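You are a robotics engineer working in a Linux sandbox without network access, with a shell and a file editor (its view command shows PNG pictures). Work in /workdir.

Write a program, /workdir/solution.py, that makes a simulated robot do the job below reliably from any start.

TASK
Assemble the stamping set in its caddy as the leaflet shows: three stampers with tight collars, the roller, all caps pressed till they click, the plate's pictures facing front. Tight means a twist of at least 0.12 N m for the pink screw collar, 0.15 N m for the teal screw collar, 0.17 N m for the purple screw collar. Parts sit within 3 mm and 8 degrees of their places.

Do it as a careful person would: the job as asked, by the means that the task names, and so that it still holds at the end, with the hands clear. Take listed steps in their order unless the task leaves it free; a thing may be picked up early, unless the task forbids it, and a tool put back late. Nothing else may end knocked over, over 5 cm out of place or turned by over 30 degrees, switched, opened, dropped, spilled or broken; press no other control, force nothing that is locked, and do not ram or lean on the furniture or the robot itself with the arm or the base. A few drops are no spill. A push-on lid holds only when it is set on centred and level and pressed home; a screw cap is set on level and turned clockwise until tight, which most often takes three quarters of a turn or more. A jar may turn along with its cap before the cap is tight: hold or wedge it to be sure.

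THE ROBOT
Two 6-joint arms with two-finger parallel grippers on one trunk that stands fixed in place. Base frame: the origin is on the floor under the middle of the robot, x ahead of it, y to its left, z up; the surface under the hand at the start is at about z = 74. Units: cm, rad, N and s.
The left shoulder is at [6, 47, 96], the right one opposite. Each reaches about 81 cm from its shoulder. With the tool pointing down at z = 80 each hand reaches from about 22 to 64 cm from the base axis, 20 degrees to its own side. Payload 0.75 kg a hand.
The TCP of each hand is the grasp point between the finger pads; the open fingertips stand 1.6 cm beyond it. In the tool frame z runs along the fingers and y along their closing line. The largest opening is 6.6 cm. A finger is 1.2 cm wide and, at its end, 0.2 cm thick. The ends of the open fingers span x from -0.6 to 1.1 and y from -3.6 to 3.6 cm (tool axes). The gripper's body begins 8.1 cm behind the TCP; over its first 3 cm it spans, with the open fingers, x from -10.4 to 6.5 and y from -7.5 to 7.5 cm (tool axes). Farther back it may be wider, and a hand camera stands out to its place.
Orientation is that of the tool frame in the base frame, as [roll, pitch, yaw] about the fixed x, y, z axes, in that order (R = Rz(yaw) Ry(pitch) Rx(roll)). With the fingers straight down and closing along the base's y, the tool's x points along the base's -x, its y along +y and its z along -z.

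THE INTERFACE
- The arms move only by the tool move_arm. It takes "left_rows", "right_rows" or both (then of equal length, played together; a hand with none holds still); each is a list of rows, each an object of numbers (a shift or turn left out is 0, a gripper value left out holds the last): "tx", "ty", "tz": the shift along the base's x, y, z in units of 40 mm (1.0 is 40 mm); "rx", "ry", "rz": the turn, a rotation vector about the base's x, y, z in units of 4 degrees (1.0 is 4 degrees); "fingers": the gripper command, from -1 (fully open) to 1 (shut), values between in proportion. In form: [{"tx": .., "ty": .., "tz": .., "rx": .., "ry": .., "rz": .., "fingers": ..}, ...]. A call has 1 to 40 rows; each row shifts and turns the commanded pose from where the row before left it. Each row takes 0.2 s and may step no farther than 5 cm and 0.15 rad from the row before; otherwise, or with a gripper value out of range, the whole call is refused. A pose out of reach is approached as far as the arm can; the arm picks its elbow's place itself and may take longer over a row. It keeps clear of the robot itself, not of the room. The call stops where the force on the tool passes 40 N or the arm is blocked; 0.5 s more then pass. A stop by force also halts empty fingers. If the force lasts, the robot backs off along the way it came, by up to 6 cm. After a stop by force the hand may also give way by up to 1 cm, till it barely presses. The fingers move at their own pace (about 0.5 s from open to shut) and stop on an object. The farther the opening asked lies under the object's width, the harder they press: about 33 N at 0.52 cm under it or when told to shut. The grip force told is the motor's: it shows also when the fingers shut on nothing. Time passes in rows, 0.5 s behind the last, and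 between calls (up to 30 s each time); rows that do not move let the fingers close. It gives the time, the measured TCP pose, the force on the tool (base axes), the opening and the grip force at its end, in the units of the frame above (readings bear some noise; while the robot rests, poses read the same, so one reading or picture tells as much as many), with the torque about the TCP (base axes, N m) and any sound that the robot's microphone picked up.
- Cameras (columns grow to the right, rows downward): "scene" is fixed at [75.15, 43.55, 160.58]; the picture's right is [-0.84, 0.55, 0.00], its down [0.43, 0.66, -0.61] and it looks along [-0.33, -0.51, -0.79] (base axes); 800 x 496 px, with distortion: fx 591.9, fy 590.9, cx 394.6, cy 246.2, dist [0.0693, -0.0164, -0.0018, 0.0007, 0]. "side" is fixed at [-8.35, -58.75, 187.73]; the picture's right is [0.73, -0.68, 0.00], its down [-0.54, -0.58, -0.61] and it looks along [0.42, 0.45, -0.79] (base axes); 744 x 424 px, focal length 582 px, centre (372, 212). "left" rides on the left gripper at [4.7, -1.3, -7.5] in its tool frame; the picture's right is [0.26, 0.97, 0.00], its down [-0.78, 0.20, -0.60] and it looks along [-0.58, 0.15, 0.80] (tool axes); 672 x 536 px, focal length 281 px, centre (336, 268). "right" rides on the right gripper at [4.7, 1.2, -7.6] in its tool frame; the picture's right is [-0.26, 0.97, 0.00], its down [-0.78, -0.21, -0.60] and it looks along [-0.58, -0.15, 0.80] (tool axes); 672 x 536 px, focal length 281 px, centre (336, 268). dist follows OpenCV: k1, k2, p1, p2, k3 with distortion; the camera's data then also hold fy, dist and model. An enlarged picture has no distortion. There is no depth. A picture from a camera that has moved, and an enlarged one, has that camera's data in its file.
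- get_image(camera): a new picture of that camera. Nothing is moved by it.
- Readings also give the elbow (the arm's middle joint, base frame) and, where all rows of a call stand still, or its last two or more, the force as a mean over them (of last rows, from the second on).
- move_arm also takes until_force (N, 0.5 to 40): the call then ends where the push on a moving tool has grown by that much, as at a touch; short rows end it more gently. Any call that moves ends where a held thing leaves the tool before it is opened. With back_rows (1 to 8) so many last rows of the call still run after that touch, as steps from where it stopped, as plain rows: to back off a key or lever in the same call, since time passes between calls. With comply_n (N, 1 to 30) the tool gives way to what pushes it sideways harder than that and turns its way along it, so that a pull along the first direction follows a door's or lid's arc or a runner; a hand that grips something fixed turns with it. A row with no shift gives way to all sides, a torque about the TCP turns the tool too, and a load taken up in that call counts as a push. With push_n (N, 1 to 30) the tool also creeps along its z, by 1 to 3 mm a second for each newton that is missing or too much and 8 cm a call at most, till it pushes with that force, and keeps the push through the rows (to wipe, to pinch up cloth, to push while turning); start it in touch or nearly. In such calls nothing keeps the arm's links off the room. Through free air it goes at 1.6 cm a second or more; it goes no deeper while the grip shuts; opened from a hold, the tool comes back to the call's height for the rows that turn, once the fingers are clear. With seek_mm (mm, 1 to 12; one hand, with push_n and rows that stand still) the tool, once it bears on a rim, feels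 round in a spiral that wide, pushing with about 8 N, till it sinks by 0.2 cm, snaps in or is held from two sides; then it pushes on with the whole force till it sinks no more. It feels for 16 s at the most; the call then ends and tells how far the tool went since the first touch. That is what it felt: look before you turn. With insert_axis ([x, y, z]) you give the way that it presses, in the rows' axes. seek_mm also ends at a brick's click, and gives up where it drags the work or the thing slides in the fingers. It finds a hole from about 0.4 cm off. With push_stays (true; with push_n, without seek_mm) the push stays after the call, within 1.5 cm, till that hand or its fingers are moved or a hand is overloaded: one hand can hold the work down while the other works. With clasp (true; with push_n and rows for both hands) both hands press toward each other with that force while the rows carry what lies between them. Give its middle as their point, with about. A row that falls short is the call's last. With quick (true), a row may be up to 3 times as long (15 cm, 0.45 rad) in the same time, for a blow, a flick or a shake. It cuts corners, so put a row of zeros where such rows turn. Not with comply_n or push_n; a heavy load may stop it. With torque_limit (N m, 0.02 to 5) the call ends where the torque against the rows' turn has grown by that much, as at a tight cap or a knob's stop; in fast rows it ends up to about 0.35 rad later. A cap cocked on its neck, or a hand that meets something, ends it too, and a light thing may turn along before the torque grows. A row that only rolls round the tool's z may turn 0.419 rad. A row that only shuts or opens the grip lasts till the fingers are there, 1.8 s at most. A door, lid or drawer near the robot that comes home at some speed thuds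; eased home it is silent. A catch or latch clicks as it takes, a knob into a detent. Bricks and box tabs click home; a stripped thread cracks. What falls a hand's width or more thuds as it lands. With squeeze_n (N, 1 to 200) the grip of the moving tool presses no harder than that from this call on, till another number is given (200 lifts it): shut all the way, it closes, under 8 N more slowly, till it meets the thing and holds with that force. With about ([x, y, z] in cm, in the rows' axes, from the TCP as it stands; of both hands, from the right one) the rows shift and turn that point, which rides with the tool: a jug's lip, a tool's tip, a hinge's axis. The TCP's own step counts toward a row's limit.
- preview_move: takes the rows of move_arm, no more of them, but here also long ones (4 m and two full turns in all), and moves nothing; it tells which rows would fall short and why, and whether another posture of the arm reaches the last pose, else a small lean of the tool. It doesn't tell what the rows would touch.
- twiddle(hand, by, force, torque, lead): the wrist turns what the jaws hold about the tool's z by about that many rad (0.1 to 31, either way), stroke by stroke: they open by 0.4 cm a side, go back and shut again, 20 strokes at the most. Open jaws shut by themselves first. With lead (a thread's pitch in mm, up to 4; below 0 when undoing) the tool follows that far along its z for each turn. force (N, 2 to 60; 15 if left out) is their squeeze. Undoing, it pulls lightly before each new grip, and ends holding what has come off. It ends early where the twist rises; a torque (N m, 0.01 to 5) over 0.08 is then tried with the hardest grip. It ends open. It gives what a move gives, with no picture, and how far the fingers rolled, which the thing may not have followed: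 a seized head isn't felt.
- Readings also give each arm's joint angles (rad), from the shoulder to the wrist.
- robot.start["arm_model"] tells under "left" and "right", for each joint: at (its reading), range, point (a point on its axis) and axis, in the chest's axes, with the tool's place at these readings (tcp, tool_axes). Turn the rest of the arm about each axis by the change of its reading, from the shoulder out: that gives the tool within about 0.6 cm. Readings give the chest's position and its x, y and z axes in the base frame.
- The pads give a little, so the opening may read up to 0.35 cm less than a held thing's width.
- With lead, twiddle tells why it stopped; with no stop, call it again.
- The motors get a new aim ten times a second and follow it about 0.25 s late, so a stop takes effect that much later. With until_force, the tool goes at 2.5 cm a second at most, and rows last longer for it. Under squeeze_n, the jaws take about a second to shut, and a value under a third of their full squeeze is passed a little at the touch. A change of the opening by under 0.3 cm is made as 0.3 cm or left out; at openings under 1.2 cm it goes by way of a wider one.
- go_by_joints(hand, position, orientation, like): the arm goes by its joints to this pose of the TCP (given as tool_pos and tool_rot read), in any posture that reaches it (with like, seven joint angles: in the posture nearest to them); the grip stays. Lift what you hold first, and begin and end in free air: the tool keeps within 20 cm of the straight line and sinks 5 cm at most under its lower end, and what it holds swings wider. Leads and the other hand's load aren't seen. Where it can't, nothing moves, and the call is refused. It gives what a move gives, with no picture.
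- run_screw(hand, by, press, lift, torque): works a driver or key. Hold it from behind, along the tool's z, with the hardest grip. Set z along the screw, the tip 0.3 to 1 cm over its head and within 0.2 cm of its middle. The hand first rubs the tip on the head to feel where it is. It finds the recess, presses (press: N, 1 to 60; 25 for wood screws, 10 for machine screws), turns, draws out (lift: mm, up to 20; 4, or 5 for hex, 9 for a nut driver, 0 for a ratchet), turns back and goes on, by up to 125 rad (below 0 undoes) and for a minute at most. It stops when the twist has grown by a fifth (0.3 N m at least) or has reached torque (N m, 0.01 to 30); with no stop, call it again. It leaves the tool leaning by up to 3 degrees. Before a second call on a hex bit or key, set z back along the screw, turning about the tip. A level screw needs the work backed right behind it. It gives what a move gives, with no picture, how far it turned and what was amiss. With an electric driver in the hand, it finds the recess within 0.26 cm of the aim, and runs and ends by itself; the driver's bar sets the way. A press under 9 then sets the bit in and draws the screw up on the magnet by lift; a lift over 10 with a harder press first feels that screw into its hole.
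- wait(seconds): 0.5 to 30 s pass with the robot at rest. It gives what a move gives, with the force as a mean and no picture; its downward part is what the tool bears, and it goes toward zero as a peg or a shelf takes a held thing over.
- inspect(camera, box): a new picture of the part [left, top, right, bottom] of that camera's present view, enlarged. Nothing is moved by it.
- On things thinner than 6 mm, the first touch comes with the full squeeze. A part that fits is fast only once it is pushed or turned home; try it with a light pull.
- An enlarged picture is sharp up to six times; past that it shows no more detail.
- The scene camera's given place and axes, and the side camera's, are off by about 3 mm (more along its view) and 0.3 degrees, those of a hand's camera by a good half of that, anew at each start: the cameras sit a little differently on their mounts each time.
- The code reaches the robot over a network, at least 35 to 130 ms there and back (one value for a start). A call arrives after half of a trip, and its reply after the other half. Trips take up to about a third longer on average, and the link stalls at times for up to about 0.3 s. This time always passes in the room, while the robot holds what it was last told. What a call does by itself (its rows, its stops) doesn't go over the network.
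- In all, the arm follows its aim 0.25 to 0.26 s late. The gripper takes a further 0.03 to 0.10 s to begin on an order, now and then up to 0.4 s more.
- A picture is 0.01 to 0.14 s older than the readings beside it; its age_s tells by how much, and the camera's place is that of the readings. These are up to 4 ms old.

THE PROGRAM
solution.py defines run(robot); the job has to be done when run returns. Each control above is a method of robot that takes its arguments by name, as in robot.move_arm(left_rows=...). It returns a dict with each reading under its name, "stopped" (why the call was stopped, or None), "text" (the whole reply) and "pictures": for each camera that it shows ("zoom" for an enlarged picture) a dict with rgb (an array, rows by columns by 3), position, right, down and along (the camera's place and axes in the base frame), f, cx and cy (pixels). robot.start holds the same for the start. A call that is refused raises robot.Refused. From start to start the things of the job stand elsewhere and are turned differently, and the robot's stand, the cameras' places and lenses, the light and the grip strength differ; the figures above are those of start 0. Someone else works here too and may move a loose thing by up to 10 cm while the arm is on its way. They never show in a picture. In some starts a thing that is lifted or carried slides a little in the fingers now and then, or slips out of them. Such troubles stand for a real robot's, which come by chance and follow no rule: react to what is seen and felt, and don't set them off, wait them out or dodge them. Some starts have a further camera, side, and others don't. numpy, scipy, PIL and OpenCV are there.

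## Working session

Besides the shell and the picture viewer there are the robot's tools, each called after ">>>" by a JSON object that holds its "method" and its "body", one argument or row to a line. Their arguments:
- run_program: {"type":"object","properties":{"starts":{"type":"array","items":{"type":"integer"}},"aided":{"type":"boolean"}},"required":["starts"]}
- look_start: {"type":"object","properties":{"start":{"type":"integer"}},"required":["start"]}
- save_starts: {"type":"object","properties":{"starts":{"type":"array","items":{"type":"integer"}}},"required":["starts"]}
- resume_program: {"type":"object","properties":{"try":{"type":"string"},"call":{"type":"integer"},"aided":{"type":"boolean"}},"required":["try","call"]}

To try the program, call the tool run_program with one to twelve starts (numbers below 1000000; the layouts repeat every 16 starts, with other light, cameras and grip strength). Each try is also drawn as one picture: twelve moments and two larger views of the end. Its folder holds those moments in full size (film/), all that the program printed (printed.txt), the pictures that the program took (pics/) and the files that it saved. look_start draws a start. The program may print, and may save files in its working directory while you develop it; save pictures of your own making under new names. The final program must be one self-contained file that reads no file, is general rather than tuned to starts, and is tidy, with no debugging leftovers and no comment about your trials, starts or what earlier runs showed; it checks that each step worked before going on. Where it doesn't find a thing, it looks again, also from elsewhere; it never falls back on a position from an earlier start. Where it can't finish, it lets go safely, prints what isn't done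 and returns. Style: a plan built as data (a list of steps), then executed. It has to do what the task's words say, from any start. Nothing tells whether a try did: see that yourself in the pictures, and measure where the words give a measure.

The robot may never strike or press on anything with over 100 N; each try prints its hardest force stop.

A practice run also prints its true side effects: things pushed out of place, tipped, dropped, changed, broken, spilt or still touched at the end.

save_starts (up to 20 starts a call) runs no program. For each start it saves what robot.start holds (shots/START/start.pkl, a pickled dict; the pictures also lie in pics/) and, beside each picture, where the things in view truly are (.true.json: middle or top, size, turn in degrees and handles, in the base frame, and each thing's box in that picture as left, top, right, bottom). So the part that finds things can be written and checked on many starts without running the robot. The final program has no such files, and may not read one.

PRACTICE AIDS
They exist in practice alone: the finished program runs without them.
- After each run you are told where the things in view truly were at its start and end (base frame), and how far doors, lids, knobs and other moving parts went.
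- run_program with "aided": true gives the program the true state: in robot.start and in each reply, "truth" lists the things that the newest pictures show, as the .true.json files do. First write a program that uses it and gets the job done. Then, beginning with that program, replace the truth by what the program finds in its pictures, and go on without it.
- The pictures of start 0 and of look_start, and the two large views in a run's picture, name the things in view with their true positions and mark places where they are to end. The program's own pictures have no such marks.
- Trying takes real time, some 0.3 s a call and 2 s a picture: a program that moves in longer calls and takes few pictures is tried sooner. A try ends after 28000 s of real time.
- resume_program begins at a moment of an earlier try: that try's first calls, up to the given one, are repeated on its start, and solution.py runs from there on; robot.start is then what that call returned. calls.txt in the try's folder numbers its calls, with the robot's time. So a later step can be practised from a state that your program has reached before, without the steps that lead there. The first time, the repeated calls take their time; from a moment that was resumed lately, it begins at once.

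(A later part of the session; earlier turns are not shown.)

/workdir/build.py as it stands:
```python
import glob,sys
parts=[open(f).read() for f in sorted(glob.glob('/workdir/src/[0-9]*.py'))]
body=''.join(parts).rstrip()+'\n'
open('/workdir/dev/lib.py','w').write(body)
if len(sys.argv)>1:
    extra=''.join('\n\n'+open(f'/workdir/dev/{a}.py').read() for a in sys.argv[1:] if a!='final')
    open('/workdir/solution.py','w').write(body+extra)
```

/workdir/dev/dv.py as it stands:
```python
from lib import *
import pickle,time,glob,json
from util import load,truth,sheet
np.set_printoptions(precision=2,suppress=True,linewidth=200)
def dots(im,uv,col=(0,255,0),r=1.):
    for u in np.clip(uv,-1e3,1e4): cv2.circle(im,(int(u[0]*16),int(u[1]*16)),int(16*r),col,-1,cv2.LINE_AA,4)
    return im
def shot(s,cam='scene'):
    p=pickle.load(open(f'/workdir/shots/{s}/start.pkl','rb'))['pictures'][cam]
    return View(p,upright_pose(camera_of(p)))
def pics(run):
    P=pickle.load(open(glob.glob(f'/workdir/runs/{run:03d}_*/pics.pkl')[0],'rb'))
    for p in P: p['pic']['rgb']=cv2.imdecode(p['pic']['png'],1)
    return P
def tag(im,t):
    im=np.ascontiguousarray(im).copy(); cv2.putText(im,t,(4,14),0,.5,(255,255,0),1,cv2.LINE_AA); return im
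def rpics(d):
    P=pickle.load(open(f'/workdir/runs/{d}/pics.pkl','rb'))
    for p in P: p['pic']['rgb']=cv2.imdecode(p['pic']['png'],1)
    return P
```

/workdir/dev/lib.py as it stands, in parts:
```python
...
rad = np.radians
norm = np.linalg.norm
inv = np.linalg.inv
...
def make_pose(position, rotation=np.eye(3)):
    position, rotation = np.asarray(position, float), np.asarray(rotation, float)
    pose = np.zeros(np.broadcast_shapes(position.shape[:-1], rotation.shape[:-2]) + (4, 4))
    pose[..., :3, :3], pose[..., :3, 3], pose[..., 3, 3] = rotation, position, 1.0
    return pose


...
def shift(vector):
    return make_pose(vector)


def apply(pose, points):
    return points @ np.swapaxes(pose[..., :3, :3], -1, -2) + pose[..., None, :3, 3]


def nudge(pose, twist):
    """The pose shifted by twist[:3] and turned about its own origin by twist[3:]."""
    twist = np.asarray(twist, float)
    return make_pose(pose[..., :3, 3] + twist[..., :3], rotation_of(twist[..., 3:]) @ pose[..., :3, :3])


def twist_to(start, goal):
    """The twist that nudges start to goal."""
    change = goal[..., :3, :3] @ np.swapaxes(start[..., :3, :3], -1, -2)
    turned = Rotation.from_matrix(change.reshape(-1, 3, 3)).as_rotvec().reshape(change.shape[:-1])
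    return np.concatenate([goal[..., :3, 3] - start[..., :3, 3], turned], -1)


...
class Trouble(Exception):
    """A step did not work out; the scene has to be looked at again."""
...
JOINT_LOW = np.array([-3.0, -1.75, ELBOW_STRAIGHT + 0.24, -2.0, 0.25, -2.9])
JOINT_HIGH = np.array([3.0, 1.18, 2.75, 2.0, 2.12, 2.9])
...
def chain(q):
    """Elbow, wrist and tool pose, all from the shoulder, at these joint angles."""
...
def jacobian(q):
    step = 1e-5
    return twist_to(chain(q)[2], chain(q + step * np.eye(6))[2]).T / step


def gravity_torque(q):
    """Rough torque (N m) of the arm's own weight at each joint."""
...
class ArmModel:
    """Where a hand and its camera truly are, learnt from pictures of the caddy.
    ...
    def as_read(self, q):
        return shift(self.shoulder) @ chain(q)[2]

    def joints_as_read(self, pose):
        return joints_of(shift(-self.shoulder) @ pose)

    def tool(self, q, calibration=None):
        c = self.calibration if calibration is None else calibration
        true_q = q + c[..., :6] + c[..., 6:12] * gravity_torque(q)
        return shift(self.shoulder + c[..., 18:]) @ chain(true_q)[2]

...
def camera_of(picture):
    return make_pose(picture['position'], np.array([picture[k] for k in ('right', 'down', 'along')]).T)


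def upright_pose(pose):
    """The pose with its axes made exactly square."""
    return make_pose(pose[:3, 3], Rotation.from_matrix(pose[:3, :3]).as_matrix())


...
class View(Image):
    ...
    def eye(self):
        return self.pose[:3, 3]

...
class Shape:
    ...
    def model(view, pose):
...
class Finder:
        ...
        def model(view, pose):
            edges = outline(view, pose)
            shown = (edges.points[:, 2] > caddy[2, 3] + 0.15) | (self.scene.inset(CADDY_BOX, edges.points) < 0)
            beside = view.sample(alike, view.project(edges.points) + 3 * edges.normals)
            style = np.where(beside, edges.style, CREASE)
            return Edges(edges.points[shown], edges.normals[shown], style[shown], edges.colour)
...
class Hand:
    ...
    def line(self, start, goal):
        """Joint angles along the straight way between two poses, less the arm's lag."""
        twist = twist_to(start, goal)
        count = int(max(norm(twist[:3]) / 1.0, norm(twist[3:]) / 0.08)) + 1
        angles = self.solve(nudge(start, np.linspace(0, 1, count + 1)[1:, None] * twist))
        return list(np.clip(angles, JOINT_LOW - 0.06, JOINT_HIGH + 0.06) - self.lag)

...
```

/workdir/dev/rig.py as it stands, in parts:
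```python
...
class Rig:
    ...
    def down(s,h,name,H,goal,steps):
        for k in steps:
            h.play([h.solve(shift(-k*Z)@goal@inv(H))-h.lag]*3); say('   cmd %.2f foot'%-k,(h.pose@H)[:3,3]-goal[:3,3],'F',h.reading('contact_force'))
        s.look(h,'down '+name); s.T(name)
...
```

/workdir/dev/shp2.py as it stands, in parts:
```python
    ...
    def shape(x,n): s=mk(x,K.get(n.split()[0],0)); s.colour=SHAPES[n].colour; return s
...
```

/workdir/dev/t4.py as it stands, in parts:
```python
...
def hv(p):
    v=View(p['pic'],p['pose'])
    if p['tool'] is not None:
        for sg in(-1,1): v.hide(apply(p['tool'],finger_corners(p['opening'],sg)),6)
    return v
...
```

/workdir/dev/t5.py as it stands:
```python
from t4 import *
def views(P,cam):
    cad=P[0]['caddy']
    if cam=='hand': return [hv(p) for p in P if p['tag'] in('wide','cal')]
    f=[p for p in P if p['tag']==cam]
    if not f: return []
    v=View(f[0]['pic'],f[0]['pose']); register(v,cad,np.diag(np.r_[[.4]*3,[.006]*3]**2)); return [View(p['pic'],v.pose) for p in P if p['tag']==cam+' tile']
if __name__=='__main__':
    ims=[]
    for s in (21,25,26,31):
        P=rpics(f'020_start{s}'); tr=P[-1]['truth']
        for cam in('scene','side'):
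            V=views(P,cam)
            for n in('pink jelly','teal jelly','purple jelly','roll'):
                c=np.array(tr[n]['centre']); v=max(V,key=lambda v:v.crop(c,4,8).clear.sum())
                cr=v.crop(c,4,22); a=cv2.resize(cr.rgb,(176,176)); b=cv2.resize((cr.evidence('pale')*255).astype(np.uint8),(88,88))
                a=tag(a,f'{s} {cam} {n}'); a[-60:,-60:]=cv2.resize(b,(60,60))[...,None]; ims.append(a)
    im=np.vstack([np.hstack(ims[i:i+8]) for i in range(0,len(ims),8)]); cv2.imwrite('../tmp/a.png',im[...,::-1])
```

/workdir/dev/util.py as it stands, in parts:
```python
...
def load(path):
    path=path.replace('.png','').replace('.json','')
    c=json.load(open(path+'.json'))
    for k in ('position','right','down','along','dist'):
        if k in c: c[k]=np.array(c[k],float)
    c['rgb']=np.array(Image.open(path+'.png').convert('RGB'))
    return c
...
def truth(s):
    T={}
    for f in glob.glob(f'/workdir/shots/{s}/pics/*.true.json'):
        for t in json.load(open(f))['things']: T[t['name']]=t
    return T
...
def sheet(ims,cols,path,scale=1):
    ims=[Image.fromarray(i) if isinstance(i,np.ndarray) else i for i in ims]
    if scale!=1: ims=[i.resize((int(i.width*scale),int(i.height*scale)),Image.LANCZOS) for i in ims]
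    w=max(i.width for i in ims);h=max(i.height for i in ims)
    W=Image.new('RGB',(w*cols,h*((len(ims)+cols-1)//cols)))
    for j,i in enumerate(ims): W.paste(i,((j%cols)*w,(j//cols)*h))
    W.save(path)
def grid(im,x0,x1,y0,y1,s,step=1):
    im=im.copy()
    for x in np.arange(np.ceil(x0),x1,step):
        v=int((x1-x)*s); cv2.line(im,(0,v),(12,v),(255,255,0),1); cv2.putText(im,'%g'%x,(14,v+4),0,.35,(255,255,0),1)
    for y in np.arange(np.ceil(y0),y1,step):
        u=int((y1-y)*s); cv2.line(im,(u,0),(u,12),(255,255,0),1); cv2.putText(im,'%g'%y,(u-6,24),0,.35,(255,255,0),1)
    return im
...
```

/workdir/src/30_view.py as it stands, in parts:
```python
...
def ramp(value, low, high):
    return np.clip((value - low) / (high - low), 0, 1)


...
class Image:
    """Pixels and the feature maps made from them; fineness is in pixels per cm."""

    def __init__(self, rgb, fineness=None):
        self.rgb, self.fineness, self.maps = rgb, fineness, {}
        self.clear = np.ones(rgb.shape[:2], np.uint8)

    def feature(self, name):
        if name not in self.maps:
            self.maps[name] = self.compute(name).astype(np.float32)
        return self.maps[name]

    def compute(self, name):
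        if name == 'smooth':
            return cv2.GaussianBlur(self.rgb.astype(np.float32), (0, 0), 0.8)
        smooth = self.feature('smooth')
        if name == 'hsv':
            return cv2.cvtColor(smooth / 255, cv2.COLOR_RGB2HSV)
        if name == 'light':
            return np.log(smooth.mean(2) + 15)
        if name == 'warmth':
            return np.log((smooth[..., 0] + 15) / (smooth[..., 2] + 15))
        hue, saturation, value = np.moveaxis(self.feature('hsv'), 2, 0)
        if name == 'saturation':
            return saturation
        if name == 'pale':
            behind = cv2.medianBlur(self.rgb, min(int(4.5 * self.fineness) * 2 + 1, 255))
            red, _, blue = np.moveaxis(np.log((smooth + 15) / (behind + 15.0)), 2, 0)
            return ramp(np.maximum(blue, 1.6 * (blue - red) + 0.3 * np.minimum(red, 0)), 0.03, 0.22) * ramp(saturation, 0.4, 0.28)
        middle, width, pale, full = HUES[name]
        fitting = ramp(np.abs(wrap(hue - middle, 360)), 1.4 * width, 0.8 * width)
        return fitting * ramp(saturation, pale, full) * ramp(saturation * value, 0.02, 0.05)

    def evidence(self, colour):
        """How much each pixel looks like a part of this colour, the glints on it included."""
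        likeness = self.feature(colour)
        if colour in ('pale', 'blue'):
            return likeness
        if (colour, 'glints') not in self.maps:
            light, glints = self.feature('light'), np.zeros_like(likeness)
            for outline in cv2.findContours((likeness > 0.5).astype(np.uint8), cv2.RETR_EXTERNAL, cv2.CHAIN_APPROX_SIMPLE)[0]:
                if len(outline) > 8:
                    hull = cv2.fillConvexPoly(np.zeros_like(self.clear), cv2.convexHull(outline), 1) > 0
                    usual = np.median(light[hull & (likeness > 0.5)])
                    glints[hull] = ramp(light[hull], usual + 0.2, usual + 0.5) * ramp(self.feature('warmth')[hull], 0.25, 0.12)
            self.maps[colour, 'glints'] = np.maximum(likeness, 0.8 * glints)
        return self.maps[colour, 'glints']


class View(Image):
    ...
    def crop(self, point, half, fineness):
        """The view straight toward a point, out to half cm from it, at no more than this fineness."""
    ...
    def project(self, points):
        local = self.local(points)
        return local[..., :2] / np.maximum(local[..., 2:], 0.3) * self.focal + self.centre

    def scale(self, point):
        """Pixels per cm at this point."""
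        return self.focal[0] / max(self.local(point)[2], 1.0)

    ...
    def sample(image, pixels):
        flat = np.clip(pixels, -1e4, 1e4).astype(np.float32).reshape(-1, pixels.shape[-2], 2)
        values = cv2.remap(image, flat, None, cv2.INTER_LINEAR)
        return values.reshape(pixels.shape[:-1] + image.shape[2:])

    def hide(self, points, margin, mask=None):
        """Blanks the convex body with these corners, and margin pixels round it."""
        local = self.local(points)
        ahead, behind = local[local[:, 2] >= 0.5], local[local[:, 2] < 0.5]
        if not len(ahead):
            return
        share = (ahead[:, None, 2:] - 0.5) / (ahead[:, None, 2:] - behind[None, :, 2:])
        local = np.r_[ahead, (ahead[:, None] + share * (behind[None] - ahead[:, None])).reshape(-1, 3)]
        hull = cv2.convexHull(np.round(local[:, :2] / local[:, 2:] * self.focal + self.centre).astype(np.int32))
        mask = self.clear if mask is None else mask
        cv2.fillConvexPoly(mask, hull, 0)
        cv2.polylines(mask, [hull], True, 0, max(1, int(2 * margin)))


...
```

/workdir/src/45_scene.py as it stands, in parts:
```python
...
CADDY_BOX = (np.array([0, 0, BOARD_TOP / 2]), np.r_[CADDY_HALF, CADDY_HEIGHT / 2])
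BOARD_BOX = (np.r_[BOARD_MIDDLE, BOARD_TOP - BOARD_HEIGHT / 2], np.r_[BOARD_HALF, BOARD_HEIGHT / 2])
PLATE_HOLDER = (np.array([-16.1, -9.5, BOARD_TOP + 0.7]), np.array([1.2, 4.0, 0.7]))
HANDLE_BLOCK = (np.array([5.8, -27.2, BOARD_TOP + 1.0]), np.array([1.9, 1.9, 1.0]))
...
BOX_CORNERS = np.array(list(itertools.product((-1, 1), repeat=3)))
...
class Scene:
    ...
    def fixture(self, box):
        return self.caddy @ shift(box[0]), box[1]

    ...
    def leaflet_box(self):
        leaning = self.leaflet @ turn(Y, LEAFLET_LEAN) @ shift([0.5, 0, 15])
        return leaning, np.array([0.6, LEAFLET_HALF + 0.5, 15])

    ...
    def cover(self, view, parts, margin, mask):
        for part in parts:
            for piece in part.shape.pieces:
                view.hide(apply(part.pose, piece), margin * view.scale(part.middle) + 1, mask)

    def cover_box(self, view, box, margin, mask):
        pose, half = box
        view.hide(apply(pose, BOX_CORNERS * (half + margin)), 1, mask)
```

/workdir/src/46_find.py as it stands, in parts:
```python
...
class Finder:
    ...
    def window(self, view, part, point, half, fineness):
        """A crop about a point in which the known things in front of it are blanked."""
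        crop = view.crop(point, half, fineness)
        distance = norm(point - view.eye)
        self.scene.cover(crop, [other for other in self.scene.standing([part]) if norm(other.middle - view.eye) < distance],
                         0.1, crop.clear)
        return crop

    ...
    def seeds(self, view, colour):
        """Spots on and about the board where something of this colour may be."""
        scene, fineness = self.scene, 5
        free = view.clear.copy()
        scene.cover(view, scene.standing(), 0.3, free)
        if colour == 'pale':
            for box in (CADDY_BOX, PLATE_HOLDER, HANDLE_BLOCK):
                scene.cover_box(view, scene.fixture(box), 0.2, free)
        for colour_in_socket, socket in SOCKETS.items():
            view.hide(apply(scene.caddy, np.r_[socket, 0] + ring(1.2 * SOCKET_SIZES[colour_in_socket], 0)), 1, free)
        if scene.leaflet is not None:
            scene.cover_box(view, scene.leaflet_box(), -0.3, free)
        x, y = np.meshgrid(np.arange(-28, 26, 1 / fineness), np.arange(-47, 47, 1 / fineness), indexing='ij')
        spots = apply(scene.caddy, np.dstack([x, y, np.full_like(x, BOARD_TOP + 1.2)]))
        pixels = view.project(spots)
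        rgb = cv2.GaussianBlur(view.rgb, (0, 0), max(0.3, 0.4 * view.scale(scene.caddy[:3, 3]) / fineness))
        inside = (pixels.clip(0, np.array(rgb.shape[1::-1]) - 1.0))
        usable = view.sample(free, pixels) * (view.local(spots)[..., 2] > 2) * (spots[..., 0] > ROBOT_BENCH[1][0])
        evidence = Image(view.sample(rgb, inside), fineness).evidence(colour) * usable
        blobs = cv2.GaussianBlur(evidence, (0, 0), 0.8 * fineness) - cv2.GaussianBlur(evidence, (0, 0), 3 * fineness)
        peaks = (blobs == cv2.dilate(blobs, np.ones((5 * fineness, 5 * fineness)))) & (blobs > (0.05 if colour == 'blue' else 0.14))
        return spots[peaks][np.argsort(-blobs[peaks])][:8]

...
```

View /workdir/tmp/a.png

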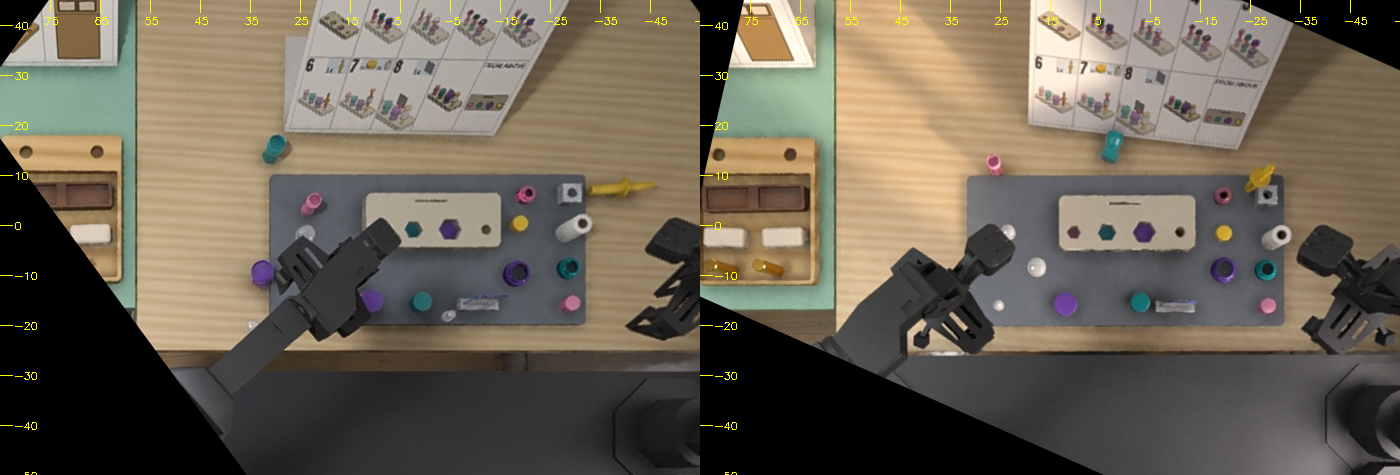

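```bash
cd /workdir && python - <<'EOF'
import re
p='src/30_view.py'; s=open(p).read()
s=s.replace('''    """Pixels and the feature maps made from them; fineness is in pixels per cm."""

    def __init__(self, rgb, fineness=None):
        self.rgb, self.fineness, self.maps = rgb, fineness, {}
        self.clear = np.ones(rgb.shape[:2], np.uint8)
''','''    """Pixels and the feature maps made from them.

    Fineness is in pixels per cm; clear marks the usable pixels; zones number the backgrounds.
    """

    def __init__(self, rgb, fineness=None):
        self.rgb, self.fineness, self.maps = rgb, fineness, {}
        self.clear = np.ones(rgb.shape[:2], np.uint8)
        self.zones = np.zeros_like(self.clear)
''')
s=s.replace('''            behind = cv2.medianBlur(self.rgb, min(int(4.5 * self.fineness) * 2 + 1, 255))
            red, _, blue = np.moveaxis(np.log((smooth + 15) / (behind + 15.0)), 2, 0)
            return ramp(np.maximum(blue, 1.6 * (blue - red) + 0.3 * np.minimum(red, 0)), 0.03, 0.22) * ramp(saturation, 0.4, 0.28)
''','''            return self.paleness() * ramp(saturation, 0.4, 0.28)
''')
s=s.replace('''    def evidence(self, colour):''','''    def paleness(self):
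        """How much whiter each pixel is than any background that may lie behind it."""
        result = np.ones(self.clear.shape, np.float32)
        margin = np.ones((2 * int(0.25 * self.fineness) + 3,) * 2, np.uint8)
        for zone in np.unique(self.zones):
            inside = (self.zones == zone) & (self.clear > 0)
            if inside.sum() > self.fineness ** 2:
                filled = np.where(inside[..., None], self.rgb, np.median(self.rgb[inside], 0).astype(np.uint8))
                behind = cv2.medianBlur(filled, min(int(4.5 * self.fineness) * 2 + 1, 255))
                red, _, blue = np.moveaxis(np.log((self.feature('smooth') + 15) / (behind + 15.0)), 2, 0)
                whiter = ramp(np.maximum(blue, 1.6 * (blue - red) + 0.3 * np.minimum(red, 0)), 0.03, 0.2)
                near = cv2.dilate((self.zones == zone).astype(np.uint8), margin) > 0
                result[near] = np.minimum(result, whiter)[near]
        return result

    def evidence(self, colour):''')
s=s.replace('''    def hide(self, points, margin, mask=None):
        """Blanks the convex body with these corners, and margin pixels round it."""''','''    def hide(self, points, margin, mask=None, value=0):
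        """Blanks the convex body with these corners, and margin pixels round it."""''')
s=s.replace('''        cv2.fillConvexPoly(mask, hull, 0)
        cv2.polylines(mask, [hull], True, 0, max(1, int(2 * margin)))''','''        cv2.fillConvexPoly(mask, hull, value)
        cv2.polylines(mask, [hull], True, value, max(1, int(2 * margin)))''')
open(p,'w').write(s)

p='src/45_scene.py'; s=open(p).read()
s=s.replace('''    def cover_box(self, view, box, margin, mask):
        pose, half = box
        view.hide(apply(pose, BOX_CORNERS * (half + margin)), 1, mask)
''','''    def cover_box(self, view, box, margin, mask, value=0):
        pose, half = box
        view.hide(apply(pose, BOX_CORNERS * (half + margin)), 0, mask, value)

    def mark_zones(self, view):
        """Numbers the things that lie behind the parts in a view."""
        boxes = [self.fixture(box) for box in (BOARD_BOX, PLATE_HOLDER, HANDLE_BLOCK, CADDY_BOX)]
        for zone, box in enumerate(([] if self.leaflet is None else [self.leaflet_box()]) + boxes, 1):
            self.cover_box(view, box, 0, view.zones, zone)
''')
open(p,'w').write(s)

p='src/46_find.py'; s=open(p).read()
s=s.replace('''        distance = norm(point - view.eye)
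        self.scene.cover(crop, [other''','''        distance = norm(point - view.eye)
        self.scene.mark_zones(crop)
        self.scene.cover(crop, [other''')
s=s.replace('''        evidence = Image(view.sample(rgb, inside), fineness).evidence(colour) * usable
''','''        chart = Image(view.sample(rgb, inside), fineness)
        scene.mark_zones(view)
        chart.clear, chart.zones = usable.astype(np.uint8), view.zones[tuple(np.moveaxis(inside.astype(int), 2, 0)[::-1])]
        evidence = chart.evidence(colour) * usable
''')
open(p,'w').write(s)
EOF
python build.py && cd dev && cat > t6.py <<'EOF'
from t5 import *
ims=[]
for s in (21,25,26,31,16,28):
    P=rpics(f'020_start{s}'); cad=P[0]['caddy']; sc=Scene(cad)
    H=[hv(p) for p in P if p['tag'] in('cal','wide')]
    for box in (PLATE_HOLDER,HANDLE_BLOCK):
        pose,half=sc.fixture(box); c=pose[:3,3]
        V=sorted(H,key=lambda v:-v.crop(c,5,8).clear.mean()**3*v.scale(c))[:2]
        for v in V:
            cr=v.crop(c,6,18); im=cv2.resize(cr.rgb,None,fx=216/len(cr.rgb),fy=216/len(cr.rgb)); dots(im,(cr.project(apply(pose,BOX_CORNERS*half))+.5)*216/len(cr.rgb)-.5,r=1.5); ims.append(tag(im,str(s)))
sheet(ims,6,'../tmp/a.png')
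EOF
python t6.py
```

```text
Traceback (most recent call last):
  File "/workdir/dev/t6.py", line 4, in <module>
    P=rpics(f'020_start{s}'); cad=P[0]['caddy']; sc=Scene(cad)
  File "/workdir/dev/dv.py", line 18, in rpics
    P=pickle.load(open(f'/workdir/runs/{d}/pics.pkl','rb'))
                  ~~~~^^^^^^^^^^^^^^^^^^^^^^^^^^^^^^^^^^^^
FileNotFoundError: [Errno 2] No such file or directory: '/workdir/runs/020_start16/pics.pkl'
```

View /workdir/tmp/a.png

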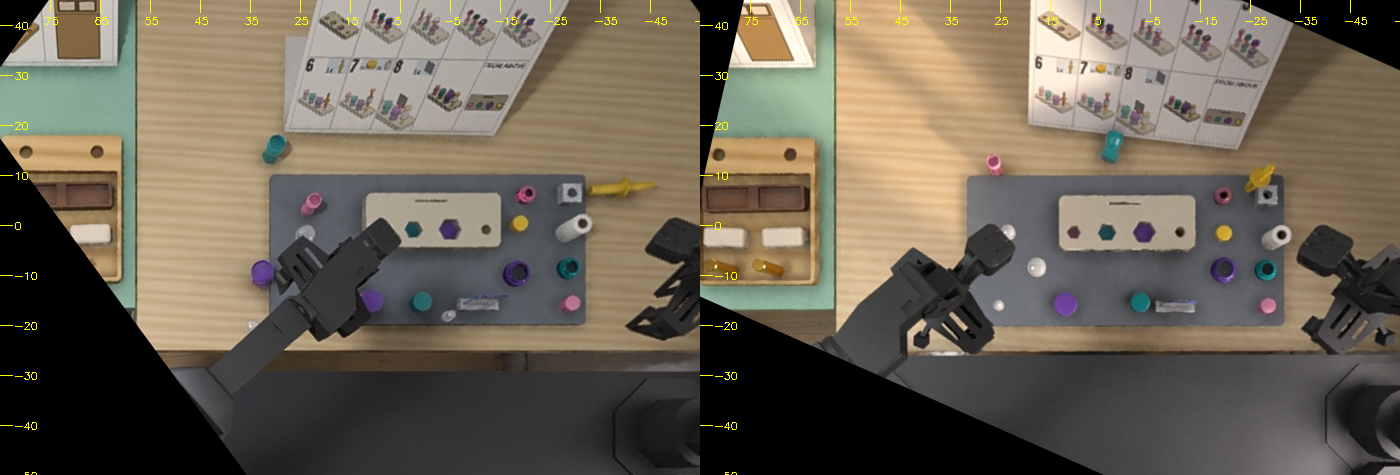

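```bash
cd /workdir/dev && cat ../runs/020_start16/printed.txt | tail -3; sed -i 's/(21,25,26,31,16,28)/(21,25,26,31)/; s/sheet(ims,6/sheet(ims,4/' t6.py && python t6.py
```

```text
  File "solution.py", line 713, in call
    raise Trouble(f'{control} was refused: {refusal}') from refusal
<run_path>.Trouble: move_arm was refused: row 1 steps farther than a row can; nothing moved
```

View /workdir/tmp/a.png

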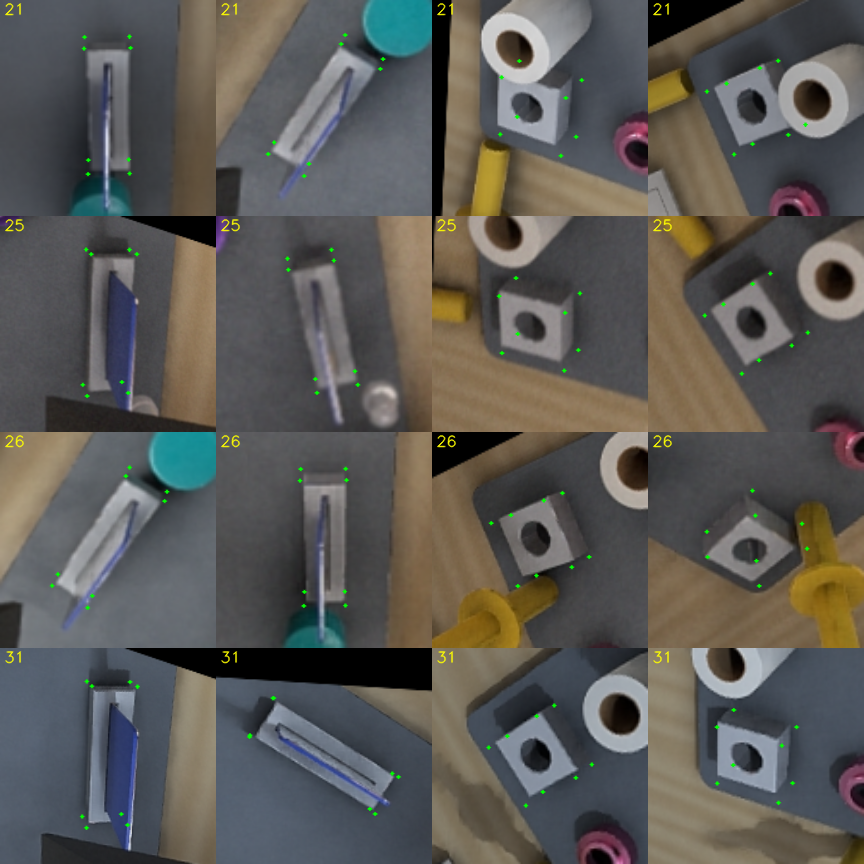

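```bash
cd /workdir/dev && cat > t6.py <<'EOF'
from t5 import *
from util import grid
ims=[]
for zt in (1.6,2.0,2.4):
  acc=0;w=0
  for s in (21,25,26,31):
    P=rpics(f'020_start{s}'); cad=P[0]['caddy']; k=40
    x,y=np.meshgrid(9.5-np.arange(0,7,1/k),-24-np.arange(0,7,1/k),indexing='ij')
    for v in [hv(p) for p in P if p['tag'] in('cal','wide')]:
        u=v.project(apply(cad,np.dstack([x,y,x*0-2.4+zt]))); m=v.sample(v.clear,u).astype(float)*(v.scale(cad[:3,3]+[6,-27,0])>7)
        acc=acc+v.sample(v.rgb,u)*m[...,None]; w=w+m
  ims.append(grid((acc/w[...,None]*1.5).clip(0,255).astype(np.uint8),2.5,9.5,-31,-24,k,1))
sheet(ims,3,'../tmp/a.png')
print(truth(14)['roller handle'])
EOF
python t6.py
```

```text
{'name': 'roller handle', 'centre': [54.0, -34.5, 80.6], 'size': [3.7, 3.7, 11.6], 'yaw': -90.0, 'tilt': 0, 'foot_top_z': [74.8, 86.4]}
```

View /workdir/tmp/a.png

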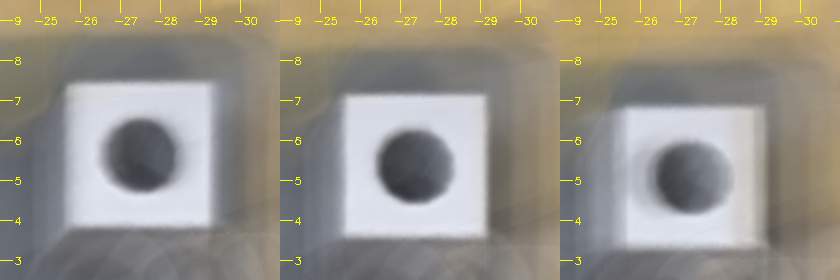

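```bash
cd /workdir && sed -i 's/^HANDLE_BLOCK = .*/HANDLE_BLOCK = (np.array([5.5, -27.5, BOARD_TOP + 1.0]), np.array([1.8, 1.8, 1.0]))/' src/45_scene.py; grep -h "heard\|stopped: [^N]" runs/*/log.txt runs/*/printed.txt | cut -c1-330 | sort | uniq | awk 'NR%2==0' | head -24; python - <<'EOF'
import pickle
s=pickle.load(open('shots/5/start.pkl','rb')); print([k for k in s]); print(s['pictures'].keys())
EOF
grep -h -A14 "PICK purple collar" runs/014*/log.txt runs/013*/log.txt | head -5; cat dev/m5.py | head -40
```

```text
   #159 move_arm stopped: stopped in row 2 (right hand): it sank and bears again, or is held from two sides; the commanded pose is now the measured one | the right tool went since the first touch: [0.02, 0.1, -0.55]
   #166 twiddle stopped: the arm has no room for the strokes | fingers rolled: 0.768 / strokes: 5
   #170 twiddle stopped: the arm has no room for the strokes | fingers rolled: 0.052 / strokes: 3
   #172 twiddle stopped: the jaws are shut, and hold nothing | fingers rolled: 0.0 / strokes: 0
   #176 twiddle stopped: the jaws are shut, and hold nothing | fingers rolled: 0.0 / strokes: 0
   #315 move_arm stopped: stopped in row 4 (right hand): the held thing left the tool; the commanded pose is now the measured one | 
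   #358 move_arm stopped: stopped in row 2 (right hand): it sank and bears again, or is held from two sides; the commanded pose is now the measured one | the right tool went since the first touch: [0.14, 0.01, -1.61]
   #432 move_arm stopped: None | heard: snap
   #47 move_arm stopped: stopped in row 4 (left hand): the force on the tool changed by as much as was asked; the commanded pose now lies on the row's line, as far along as the tool got | stops so far: 1, the hardest at 47 N / stopped in row 4 (left hand): the force on the tool changed by as much as was asked; the commanded pose
   #71 move_arm stopped: stopped in row 2 (left hand): the force on the tool changed by as much as was asked; the commanded pose now lies on the row's line, as far along as the tool got | stops so far: 2, the hardest at 47 N / stopped in row 2 (left hand): the force on the tool changed by as much as was asked; the commanded pose
['stopped', 'text', 'time', 'left_tool_pos', 'left_tool_rot', 'left_contact_force', 'left_moment', 'left_width', 'left_grip_force', 'left_joint angles', 'left_elbow', 'right_tool_pos', 'right_tool_rot', 'right_contact_force', 'right_moment', 'right_width', 'right_grip_force', 'right_joint angles', 'right_elbow', 'chest position', 'chest axes', 'pictures', 'arm_model']
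dict_keys(['scene', 'right', 'left', 'side'])
PICK purple collar call 141
  truth purple collar [39.5, -21.2, 75.6] yaw -90.0 tilt 0 [74.8, 76.4]
   closed pad [ 39.32 -20.96  75.52] F [1.3 1.2 8.5] M [0.02 0.4  0.03] w 4.73 g 33.0 q-aim [ 6.  8. -0. -4.  4.  1.]
  truth purple collar [39.3, -21.0, 75.8] yaw -89.0 tilt 1 [74.9, 76.6]
  truth purple collar [38.7, -21.4, 79.4] yaw -89.0 tilt 2 [78.5, 80.3]
def run(robot):
    s=Rig(robot,'/workdir/runs/014_start1/state_jelly.pkl'); L,R=s.hands['left'],s.hands['right']; s.n=141
    s.link.picture('scene'); B=s.T('purple barrel'); top=shift(np.r_[B[:2,3],B[2,3]+5.2])
    n='purple collar'; H=s.pick(R,n,.85,22,top); g=shift(.6*Z)@top; s.over(R,n,H,g); s.save('collar_over'); s.seek(R,n,H,top,5,3); s.resync(R); s.st(R,'resync'); s.look(R,'resync'); s.T(n); s.save('collar_on')
    az=s.az(R,top[:3,3]); c=(R.pose@H)[:3,3]
    s.stroke(R,n,c,az,22,.85,rad(25),33,4.8,grip=False,push=3)
    for i in range(8):
        c=s.T(n,False)[:3,3]; s.stroke(R,n,c,az,22,.7,rad(45),12,4.8,steps=2,push=2); s.save('s%d'%i)
    s.zoom(top[:3,3],'after collar',10,'side'); s.save('collar')
```

```bash
cd /workdir && cat > src/50_hand.py <<'EOF'
# ---------------------------------------------------------------- a hand

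FULL_OPENING, FULL_SQUEEZE = 6.6, 200
PAD = np.array([0.45, 0.0, 0.9])
FINGERTIP = np.array([0.45, 0.0, 1.5])
# Sections of a finger in the tool frame: z, x from and to, inner and outer face beyond half the opening.
FINGER = np.array([(1.5, -0.15, 1.05, 0.0, 0.25), (-5.5, -2.2, 3.1, 0.5, 2.7), (-8.1, -2.2, 3.1, 0.5, 2.7)])
# The rail, the two camera blocks and the wrist: opposite corners in the tool frame.
GRIPPER_BOXES = np.array([[(-2.2, -7.5, -11), (3.1, 7.5, -8)], [(4.2, -2.4, -10.2), (6.5, 2.4, -7.9)],
                          [(-11.4, -2.5, -15), (-6, 2.5, -10.5)], [(-3.7, -3, -23), (2.5, 3, -11)]])
JOINT_STIFFNESS = np.array([150.0, 330.0, 220.0, 40.0, 85.0, 12.0])
ROW_KEYS, ROW_UNITS = ('tx', 'ty', 'tz', 'rx', 'ry', 'rz'), np.r_[[4.0] * 3, [rad(4.0)] * 3]


def finger_corners(opening, side):
    return np.array([(x, side * (opening / 2 + y), z) for z, *sizes in FINGER for x in sizes[:2] for y in sizes[2:]])


def finger_points(opening):
    """Points all over both fingers, in the tool frame."""
    points = []
    for z in (1.5, 0.7, -0.3, -1.5, -3.0, -5.5, -8.1):
        _, back, front, inner, outer = (np.interp(-z, -FINGER[:, 0], column) for column in FINGER.T)
        points += [(x, side * (opening / 2 + y), z)
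                   for x in np.linspace(back, front, 3) for y in (inner, outer) for side in (-1, 1)]
    return np.array(points)


def box_points(low, high):
    """Points on the faces of a box."""
    grid = np.array(list(itertools.product(*(np.linspace(a, b, int((b - a) / 3.1) + 2) for a, b in zip(low, high)))))
    return grid[(np.isclose(grid, low) | np.isclose(grid, high)).any(1)]


GRIPPER_BODY = np.concatenate([box_points(*box) for box in GRIPPER_BOXES])


def gripper_points(opening):
    return np.r_[finger_points(opening), GRIPPER_BODY]


def sticking(q):
    """Middle and half width of the band, from a joint's aim, in which friction lets it come to rest."""
    weight = gravity_torque(q)
    middle = np.array([0, 3.5, 8, 0, -1, 1]) + np.array([0, 1.84, 0, 13, 10, 0]) * weight
    half = np.array([3, 4.5, 7.5, 3, 4, 3]) + np.array([0, 1.06, 0, 0, 0, 0]) * np.abs(weight)
    return middle / 1000, half / 1000


class Link:
    """The robot, its latest readings and the sounds heard so far."""

    def __init__(self, robot):
        self.robot, self.reading, self.sounds = robot, robot.start, []

    def call(self, control, **arguments):
        try:
            reply = getattr(self.robot, control)(**arguments)
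        except self.robot.Refused as refusal:
            raise Trouble(f'{control} was refused: {refusal}') from refusal
        if 'left_tool_pos' in reply:
            self.reading = reply
        self.sounds += [line for line in reply.get('text', '').splitlines() if line.startswith('heard')]
        return reply

    def picture(self, camera, box=None):
        if box is None:
            return self.call('get_image', camera=camera)['pictures'][camera]
        return self.call('inspect', camera=camera, box=[int(round(v)) for v in box])['pictures']['zoom']


class Hand:
    """Moves one arm. Poses are true ones: the arm model stands between them and the readings.

    The intent is where the joints are meant to be. The aim, which the robot is told, lies beyond it
    by their sag, by their friction (side says which way each last ran) and by the trim that landing finds.
    """

    def __init__(self, link, name):
        self.link, self.name, self.left = link, name, 1 if name == 'left' else -1
        start = link.reading
        shoulder = np.add(start['arm_model'][name]['point'][1], start['chest position'])
        picture = start['pictures'][name] if name in start['pictures'] else link.picture(name)
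        self.model = ArmModel(shoulder, inv(self.read_pose) @ upright_pose(camera_of(picture)))
        self.intent = self.aim = self.q
        self.side, self.trim, self.fix = np.zeros(6), np.zeros(6), np.eye(4)
        self.part = self.hold = None
        self.parked = False

    def reading(self, key):
        return np.array(self.link.reading[f'{self.name}_{key}'], float)

    @property
    def read_pose(self):
        return make_pose(self.reading('tool_pos'), Rotation.from_euler('xyz', self.reading('tool_rot')).as_matrix())

    @property
    def q(self):
        return self.model.joints_as_read(self.read_pose)

    @property
    def pose(self):
        return self.pose_at(self.q)

    @property
    def opening(self):
        return float(self.reading('width'))

    def pose_at(self, q):
        return self.fix @ self.model.tool(q)

    def solve(self, pose):
        return self.model.solve(inv(self.fix) @ pose)

    def hulls(self):
        """Corners of convex bodies that enclose the gripper and the arm."""
        elbow, wrist, _ = chain(self.q)
        joints = self.model.shoulder + np.array([np.zeros(3), elbow, wrist])
        links = [np.r_[a + 5.5 * BOX_CORNERS, b + 5.5 * BOX_CORNERS] for a, b in zip(joints, joints[1:])]
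        boxes = [box.mean(0) + BOX_CORNERS * (box[1] - box[0] + 2) / 2 for box in GRIPPER_BOXES]
        return links + [apply(self.pose, body) for body in boxes + [finger_corners(self.opening, side) for side in (-1, 1)]]

    def send(self, aims, opening=None, **options):
        """Sends one row for each aim; after a stop the arm is left where it is."""
        for first in range(0, len(aims), 40):
            batch = chain(np.array([self.aim, *aims[first:first + 40]]))[2]
            rows = [dict(zip(ROW_KEYS, map(float, step))) for step in twist_to(batch[:-1], batch[1:]) / ROW_UNITS]
            if opening is not None:
                rows[0]['fingers'] = float(np.clip(1 - 2 * opening / FULL_OPENING, -1, 1))
            stopped = self.link.call('move_arm', **{self.name + '_rows': rows}, **options)['stopped']
            self.aim = aims[first:first + 40][-1]
            if stopped or 'seek_mm' in options:
                self.anchor()
            if stopped and 'seek_mm' not in options:
                raise Trouble(stopped)

    def anchor(self):
        """Holds the arm where it is, by an aim that the robot and this program agree on."""
        self.intent, self.side = self.q, np.zeros(6)
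        self.aim = self.intent - sticking(self.intent)[0]
        pose = self.model.as_read(self.aim)
        try:
            self.link.call('go_by_joints', hand=self.name, position=pose[:3, 3].tolist(),
                           orientation=Rotation.from_matrix(pose[:3, :3]).as_euler('xyz').tolist(),
                           like=self.reading('joint angles').tolist())
        except Trouble:
            self.aim = self.q

    def aims_along(self, path, push):
        """Aims that take the joints along a path while the tool pushes down with this force."""
        corners = np.array([self.intent, *path])
        fine = np.concatenate([np.linspace(a, b, int(np.abs(b - a).max() / 0.01) + 3)[1:]
                               for a, b in zip(corners, corners[1:])])
        sides = []
        for step in np.diff(fine, axis=0, prepend=corners[:1]):
            self.side = np.clip(self.side + step / 0.003, -1, 1)
            sides.append(self.side)
        self.intent = fine[-1]
        middle, half = sticking(fine)
        aims = fine - middle + np.array(sides) * half - self.trim
        return aims - np.array([jacobian(q)[2] for q in fine]) * push / 100 / JOINT_STIFFNESS if push else aims

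    def rows_along(self, path, speed, spin=0.13, push=0.0):
        """The aims of rows that follow a path by at most speed cm and spin rad each."""
        aims = np.r_[self.aim[None], self.aims_along(path, push)]
        steps = twist_to(chain(aims[:-1])[2], chain(aims[1:])[2])
        effort = np.max([norm(steps[:, :3], axis=1) / speed, norm(steps[:, 3:], axis=1) / spin,
                         np.abs(np.diff(aims, axis=0)).max(1) / 0.2], 0)
        run = np.r_[0, np.cumsum(effort + 1e-9)]
        places = np.linspace(0, run[-1], int(np.ceil(run[-1])) + 1)[1:]
        return list(np.array([np.interp(places, run, angles) for angles in aims.T]).T)

    def follow(self, path, speed=3.0, spin=0.13, push=0.0):
        aims = self.rows_along(path, speed, spin, push)
        self.parked = False
        self.send(aims + aims[-1:])

    def joints_for(self, poses):
        return np.clip(self.solve(poses), JOINT_LOW - 0.08, JOINT_HIGH + 0.04)

    def glide(self, goal, speed=1.2, push=0.0):
        """Goes straight to a pose."""
        start = self.pose_at(self.intent)
        twist = twist_to(start, goal)
        count = int(max(norm(twist[:3]) / 0.7, norm(twist[3:]) / 0.08)) + 1
        self.follow(self.joints_for(nudge(start, np.linspace(0, 1, count + 1)[1:, None] * twist)), speed, 0.1, push)

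    def rise(self, height):
        self.glide(shift(height * Z) @ self.pose_at(self.intent))

    def set_fingers(self, opening, squeeze=FULL_SQUEEZE):
        self.send([self.aim] * 2, opening, squeeze_n=squeeze)

    def relax(self):
        """Stops pushing and pulling."""
        self.intent, self.side = self.q, np.zeros(6)
        self.follow([self.intent], 0.8)

    def land(self, goal, point=PAD, tolerance=0.06, tries=4):
        """Comes down on a pose in free air till this point of the tool is there.

        The joints stick, so each try backs off and comes in with every joint running as it will in going further down.
        """
        target = self.joints_for(goal)
        way = np.linalg.solve(jacobian(target), np.r_[-Z, 0, 0, 0])
        way *= min(1.2, 0.08 / np.abs(way).max())
        run_up = way + np.where(way < -1e-3, -1, 1) * np.maximum(0.014 - np.abs(way), 0)
        for attempt in range(tries):
            self.follow([target - run_up], 1.5, 0.1)
            self.follow([target - way / 2, target], 0.45, 0.03)
            error = (apply(self.pose, point[None]) - apply(goal, point[None]))[0]
            if norm(error[:2]) < tolerance and abs(error[2]) < 2.5 * tolerance:
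                break
            if attempt < tries - 1:
                self.trim = np.clip(self.trim + (self.q - target) * (0.7 if attempt else 1.0), -0.03, 0.03)

    def feel_round(self, push):
        """Lets the robot feel in a spiral for the opening under what it holds."""
        self.send([self.aim] * 2, push_n=push, seek_mm=4, insert_axis=[0, 0, -1])


EOF
python build.py && cd dev && python - <<'EOF'
from dv import *
print(len(GRIPPER_BODY),len(gripper_points(3)))
for s in (21,25):
    for n,i,sg,aim,q,ja in pickle.load(open(f'../runs/020_start{s}/fr.pkl','rb'))[:7]:
        m,h=sticking(q); print(n,sg,((q-aim-m+sg*h)*1e3).round())
EOF
```

```text
128 212
left [-1  1  1  1 -1 -1] [-1. -2.  6.  0. -8. -3.]
left [ 1 -1 -1 -1  1  1] [  3.  -7.  17.  -1. -13.  -2.]
left [-1  1  1  1 -1 -1] [ -2.   4.   1.   5. -10.  -4.]
left [ 1  1 -1 -1  1 -1] [ 1. -0.  0.  3.  1. -5.]
left [-1 -1  1  1 -1  1] [ 2. -0.  2.  3. -0.  6.]
left [ 1  1 -1 -1  1 -1] [ 3. -3.  2. -0. -1.  2.]
left [-1  1 -1 -1  1  1] [-3. -4.  8. -5. -4.  1.]
left [-1  1  1  1 -1 -1] [-5. -1. -2.  1. -2. -2.]
left [ 1 -1 -1 -1  1  1] [ 6.  0.  1. -3.  1.  3.]
left [-1  1  1  1 -1 -1] [ -6.  -4.  12.   4. -10.  -2.]
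left [ 1  1 -1 -1  1 -1] [ 1.  3. -9.  4.  7. -1.]
left [-1 -1  1  1 -1  1] [-1. -2.  5. -1. -5.  2.]
left [ 1  1 -1 -1  1 -1] [ 4.  2. -7. -1.  7. -4.]
left [-1  1 -1 -1  1  1] [-4. -1.  2.  2.  1. -1.]
```

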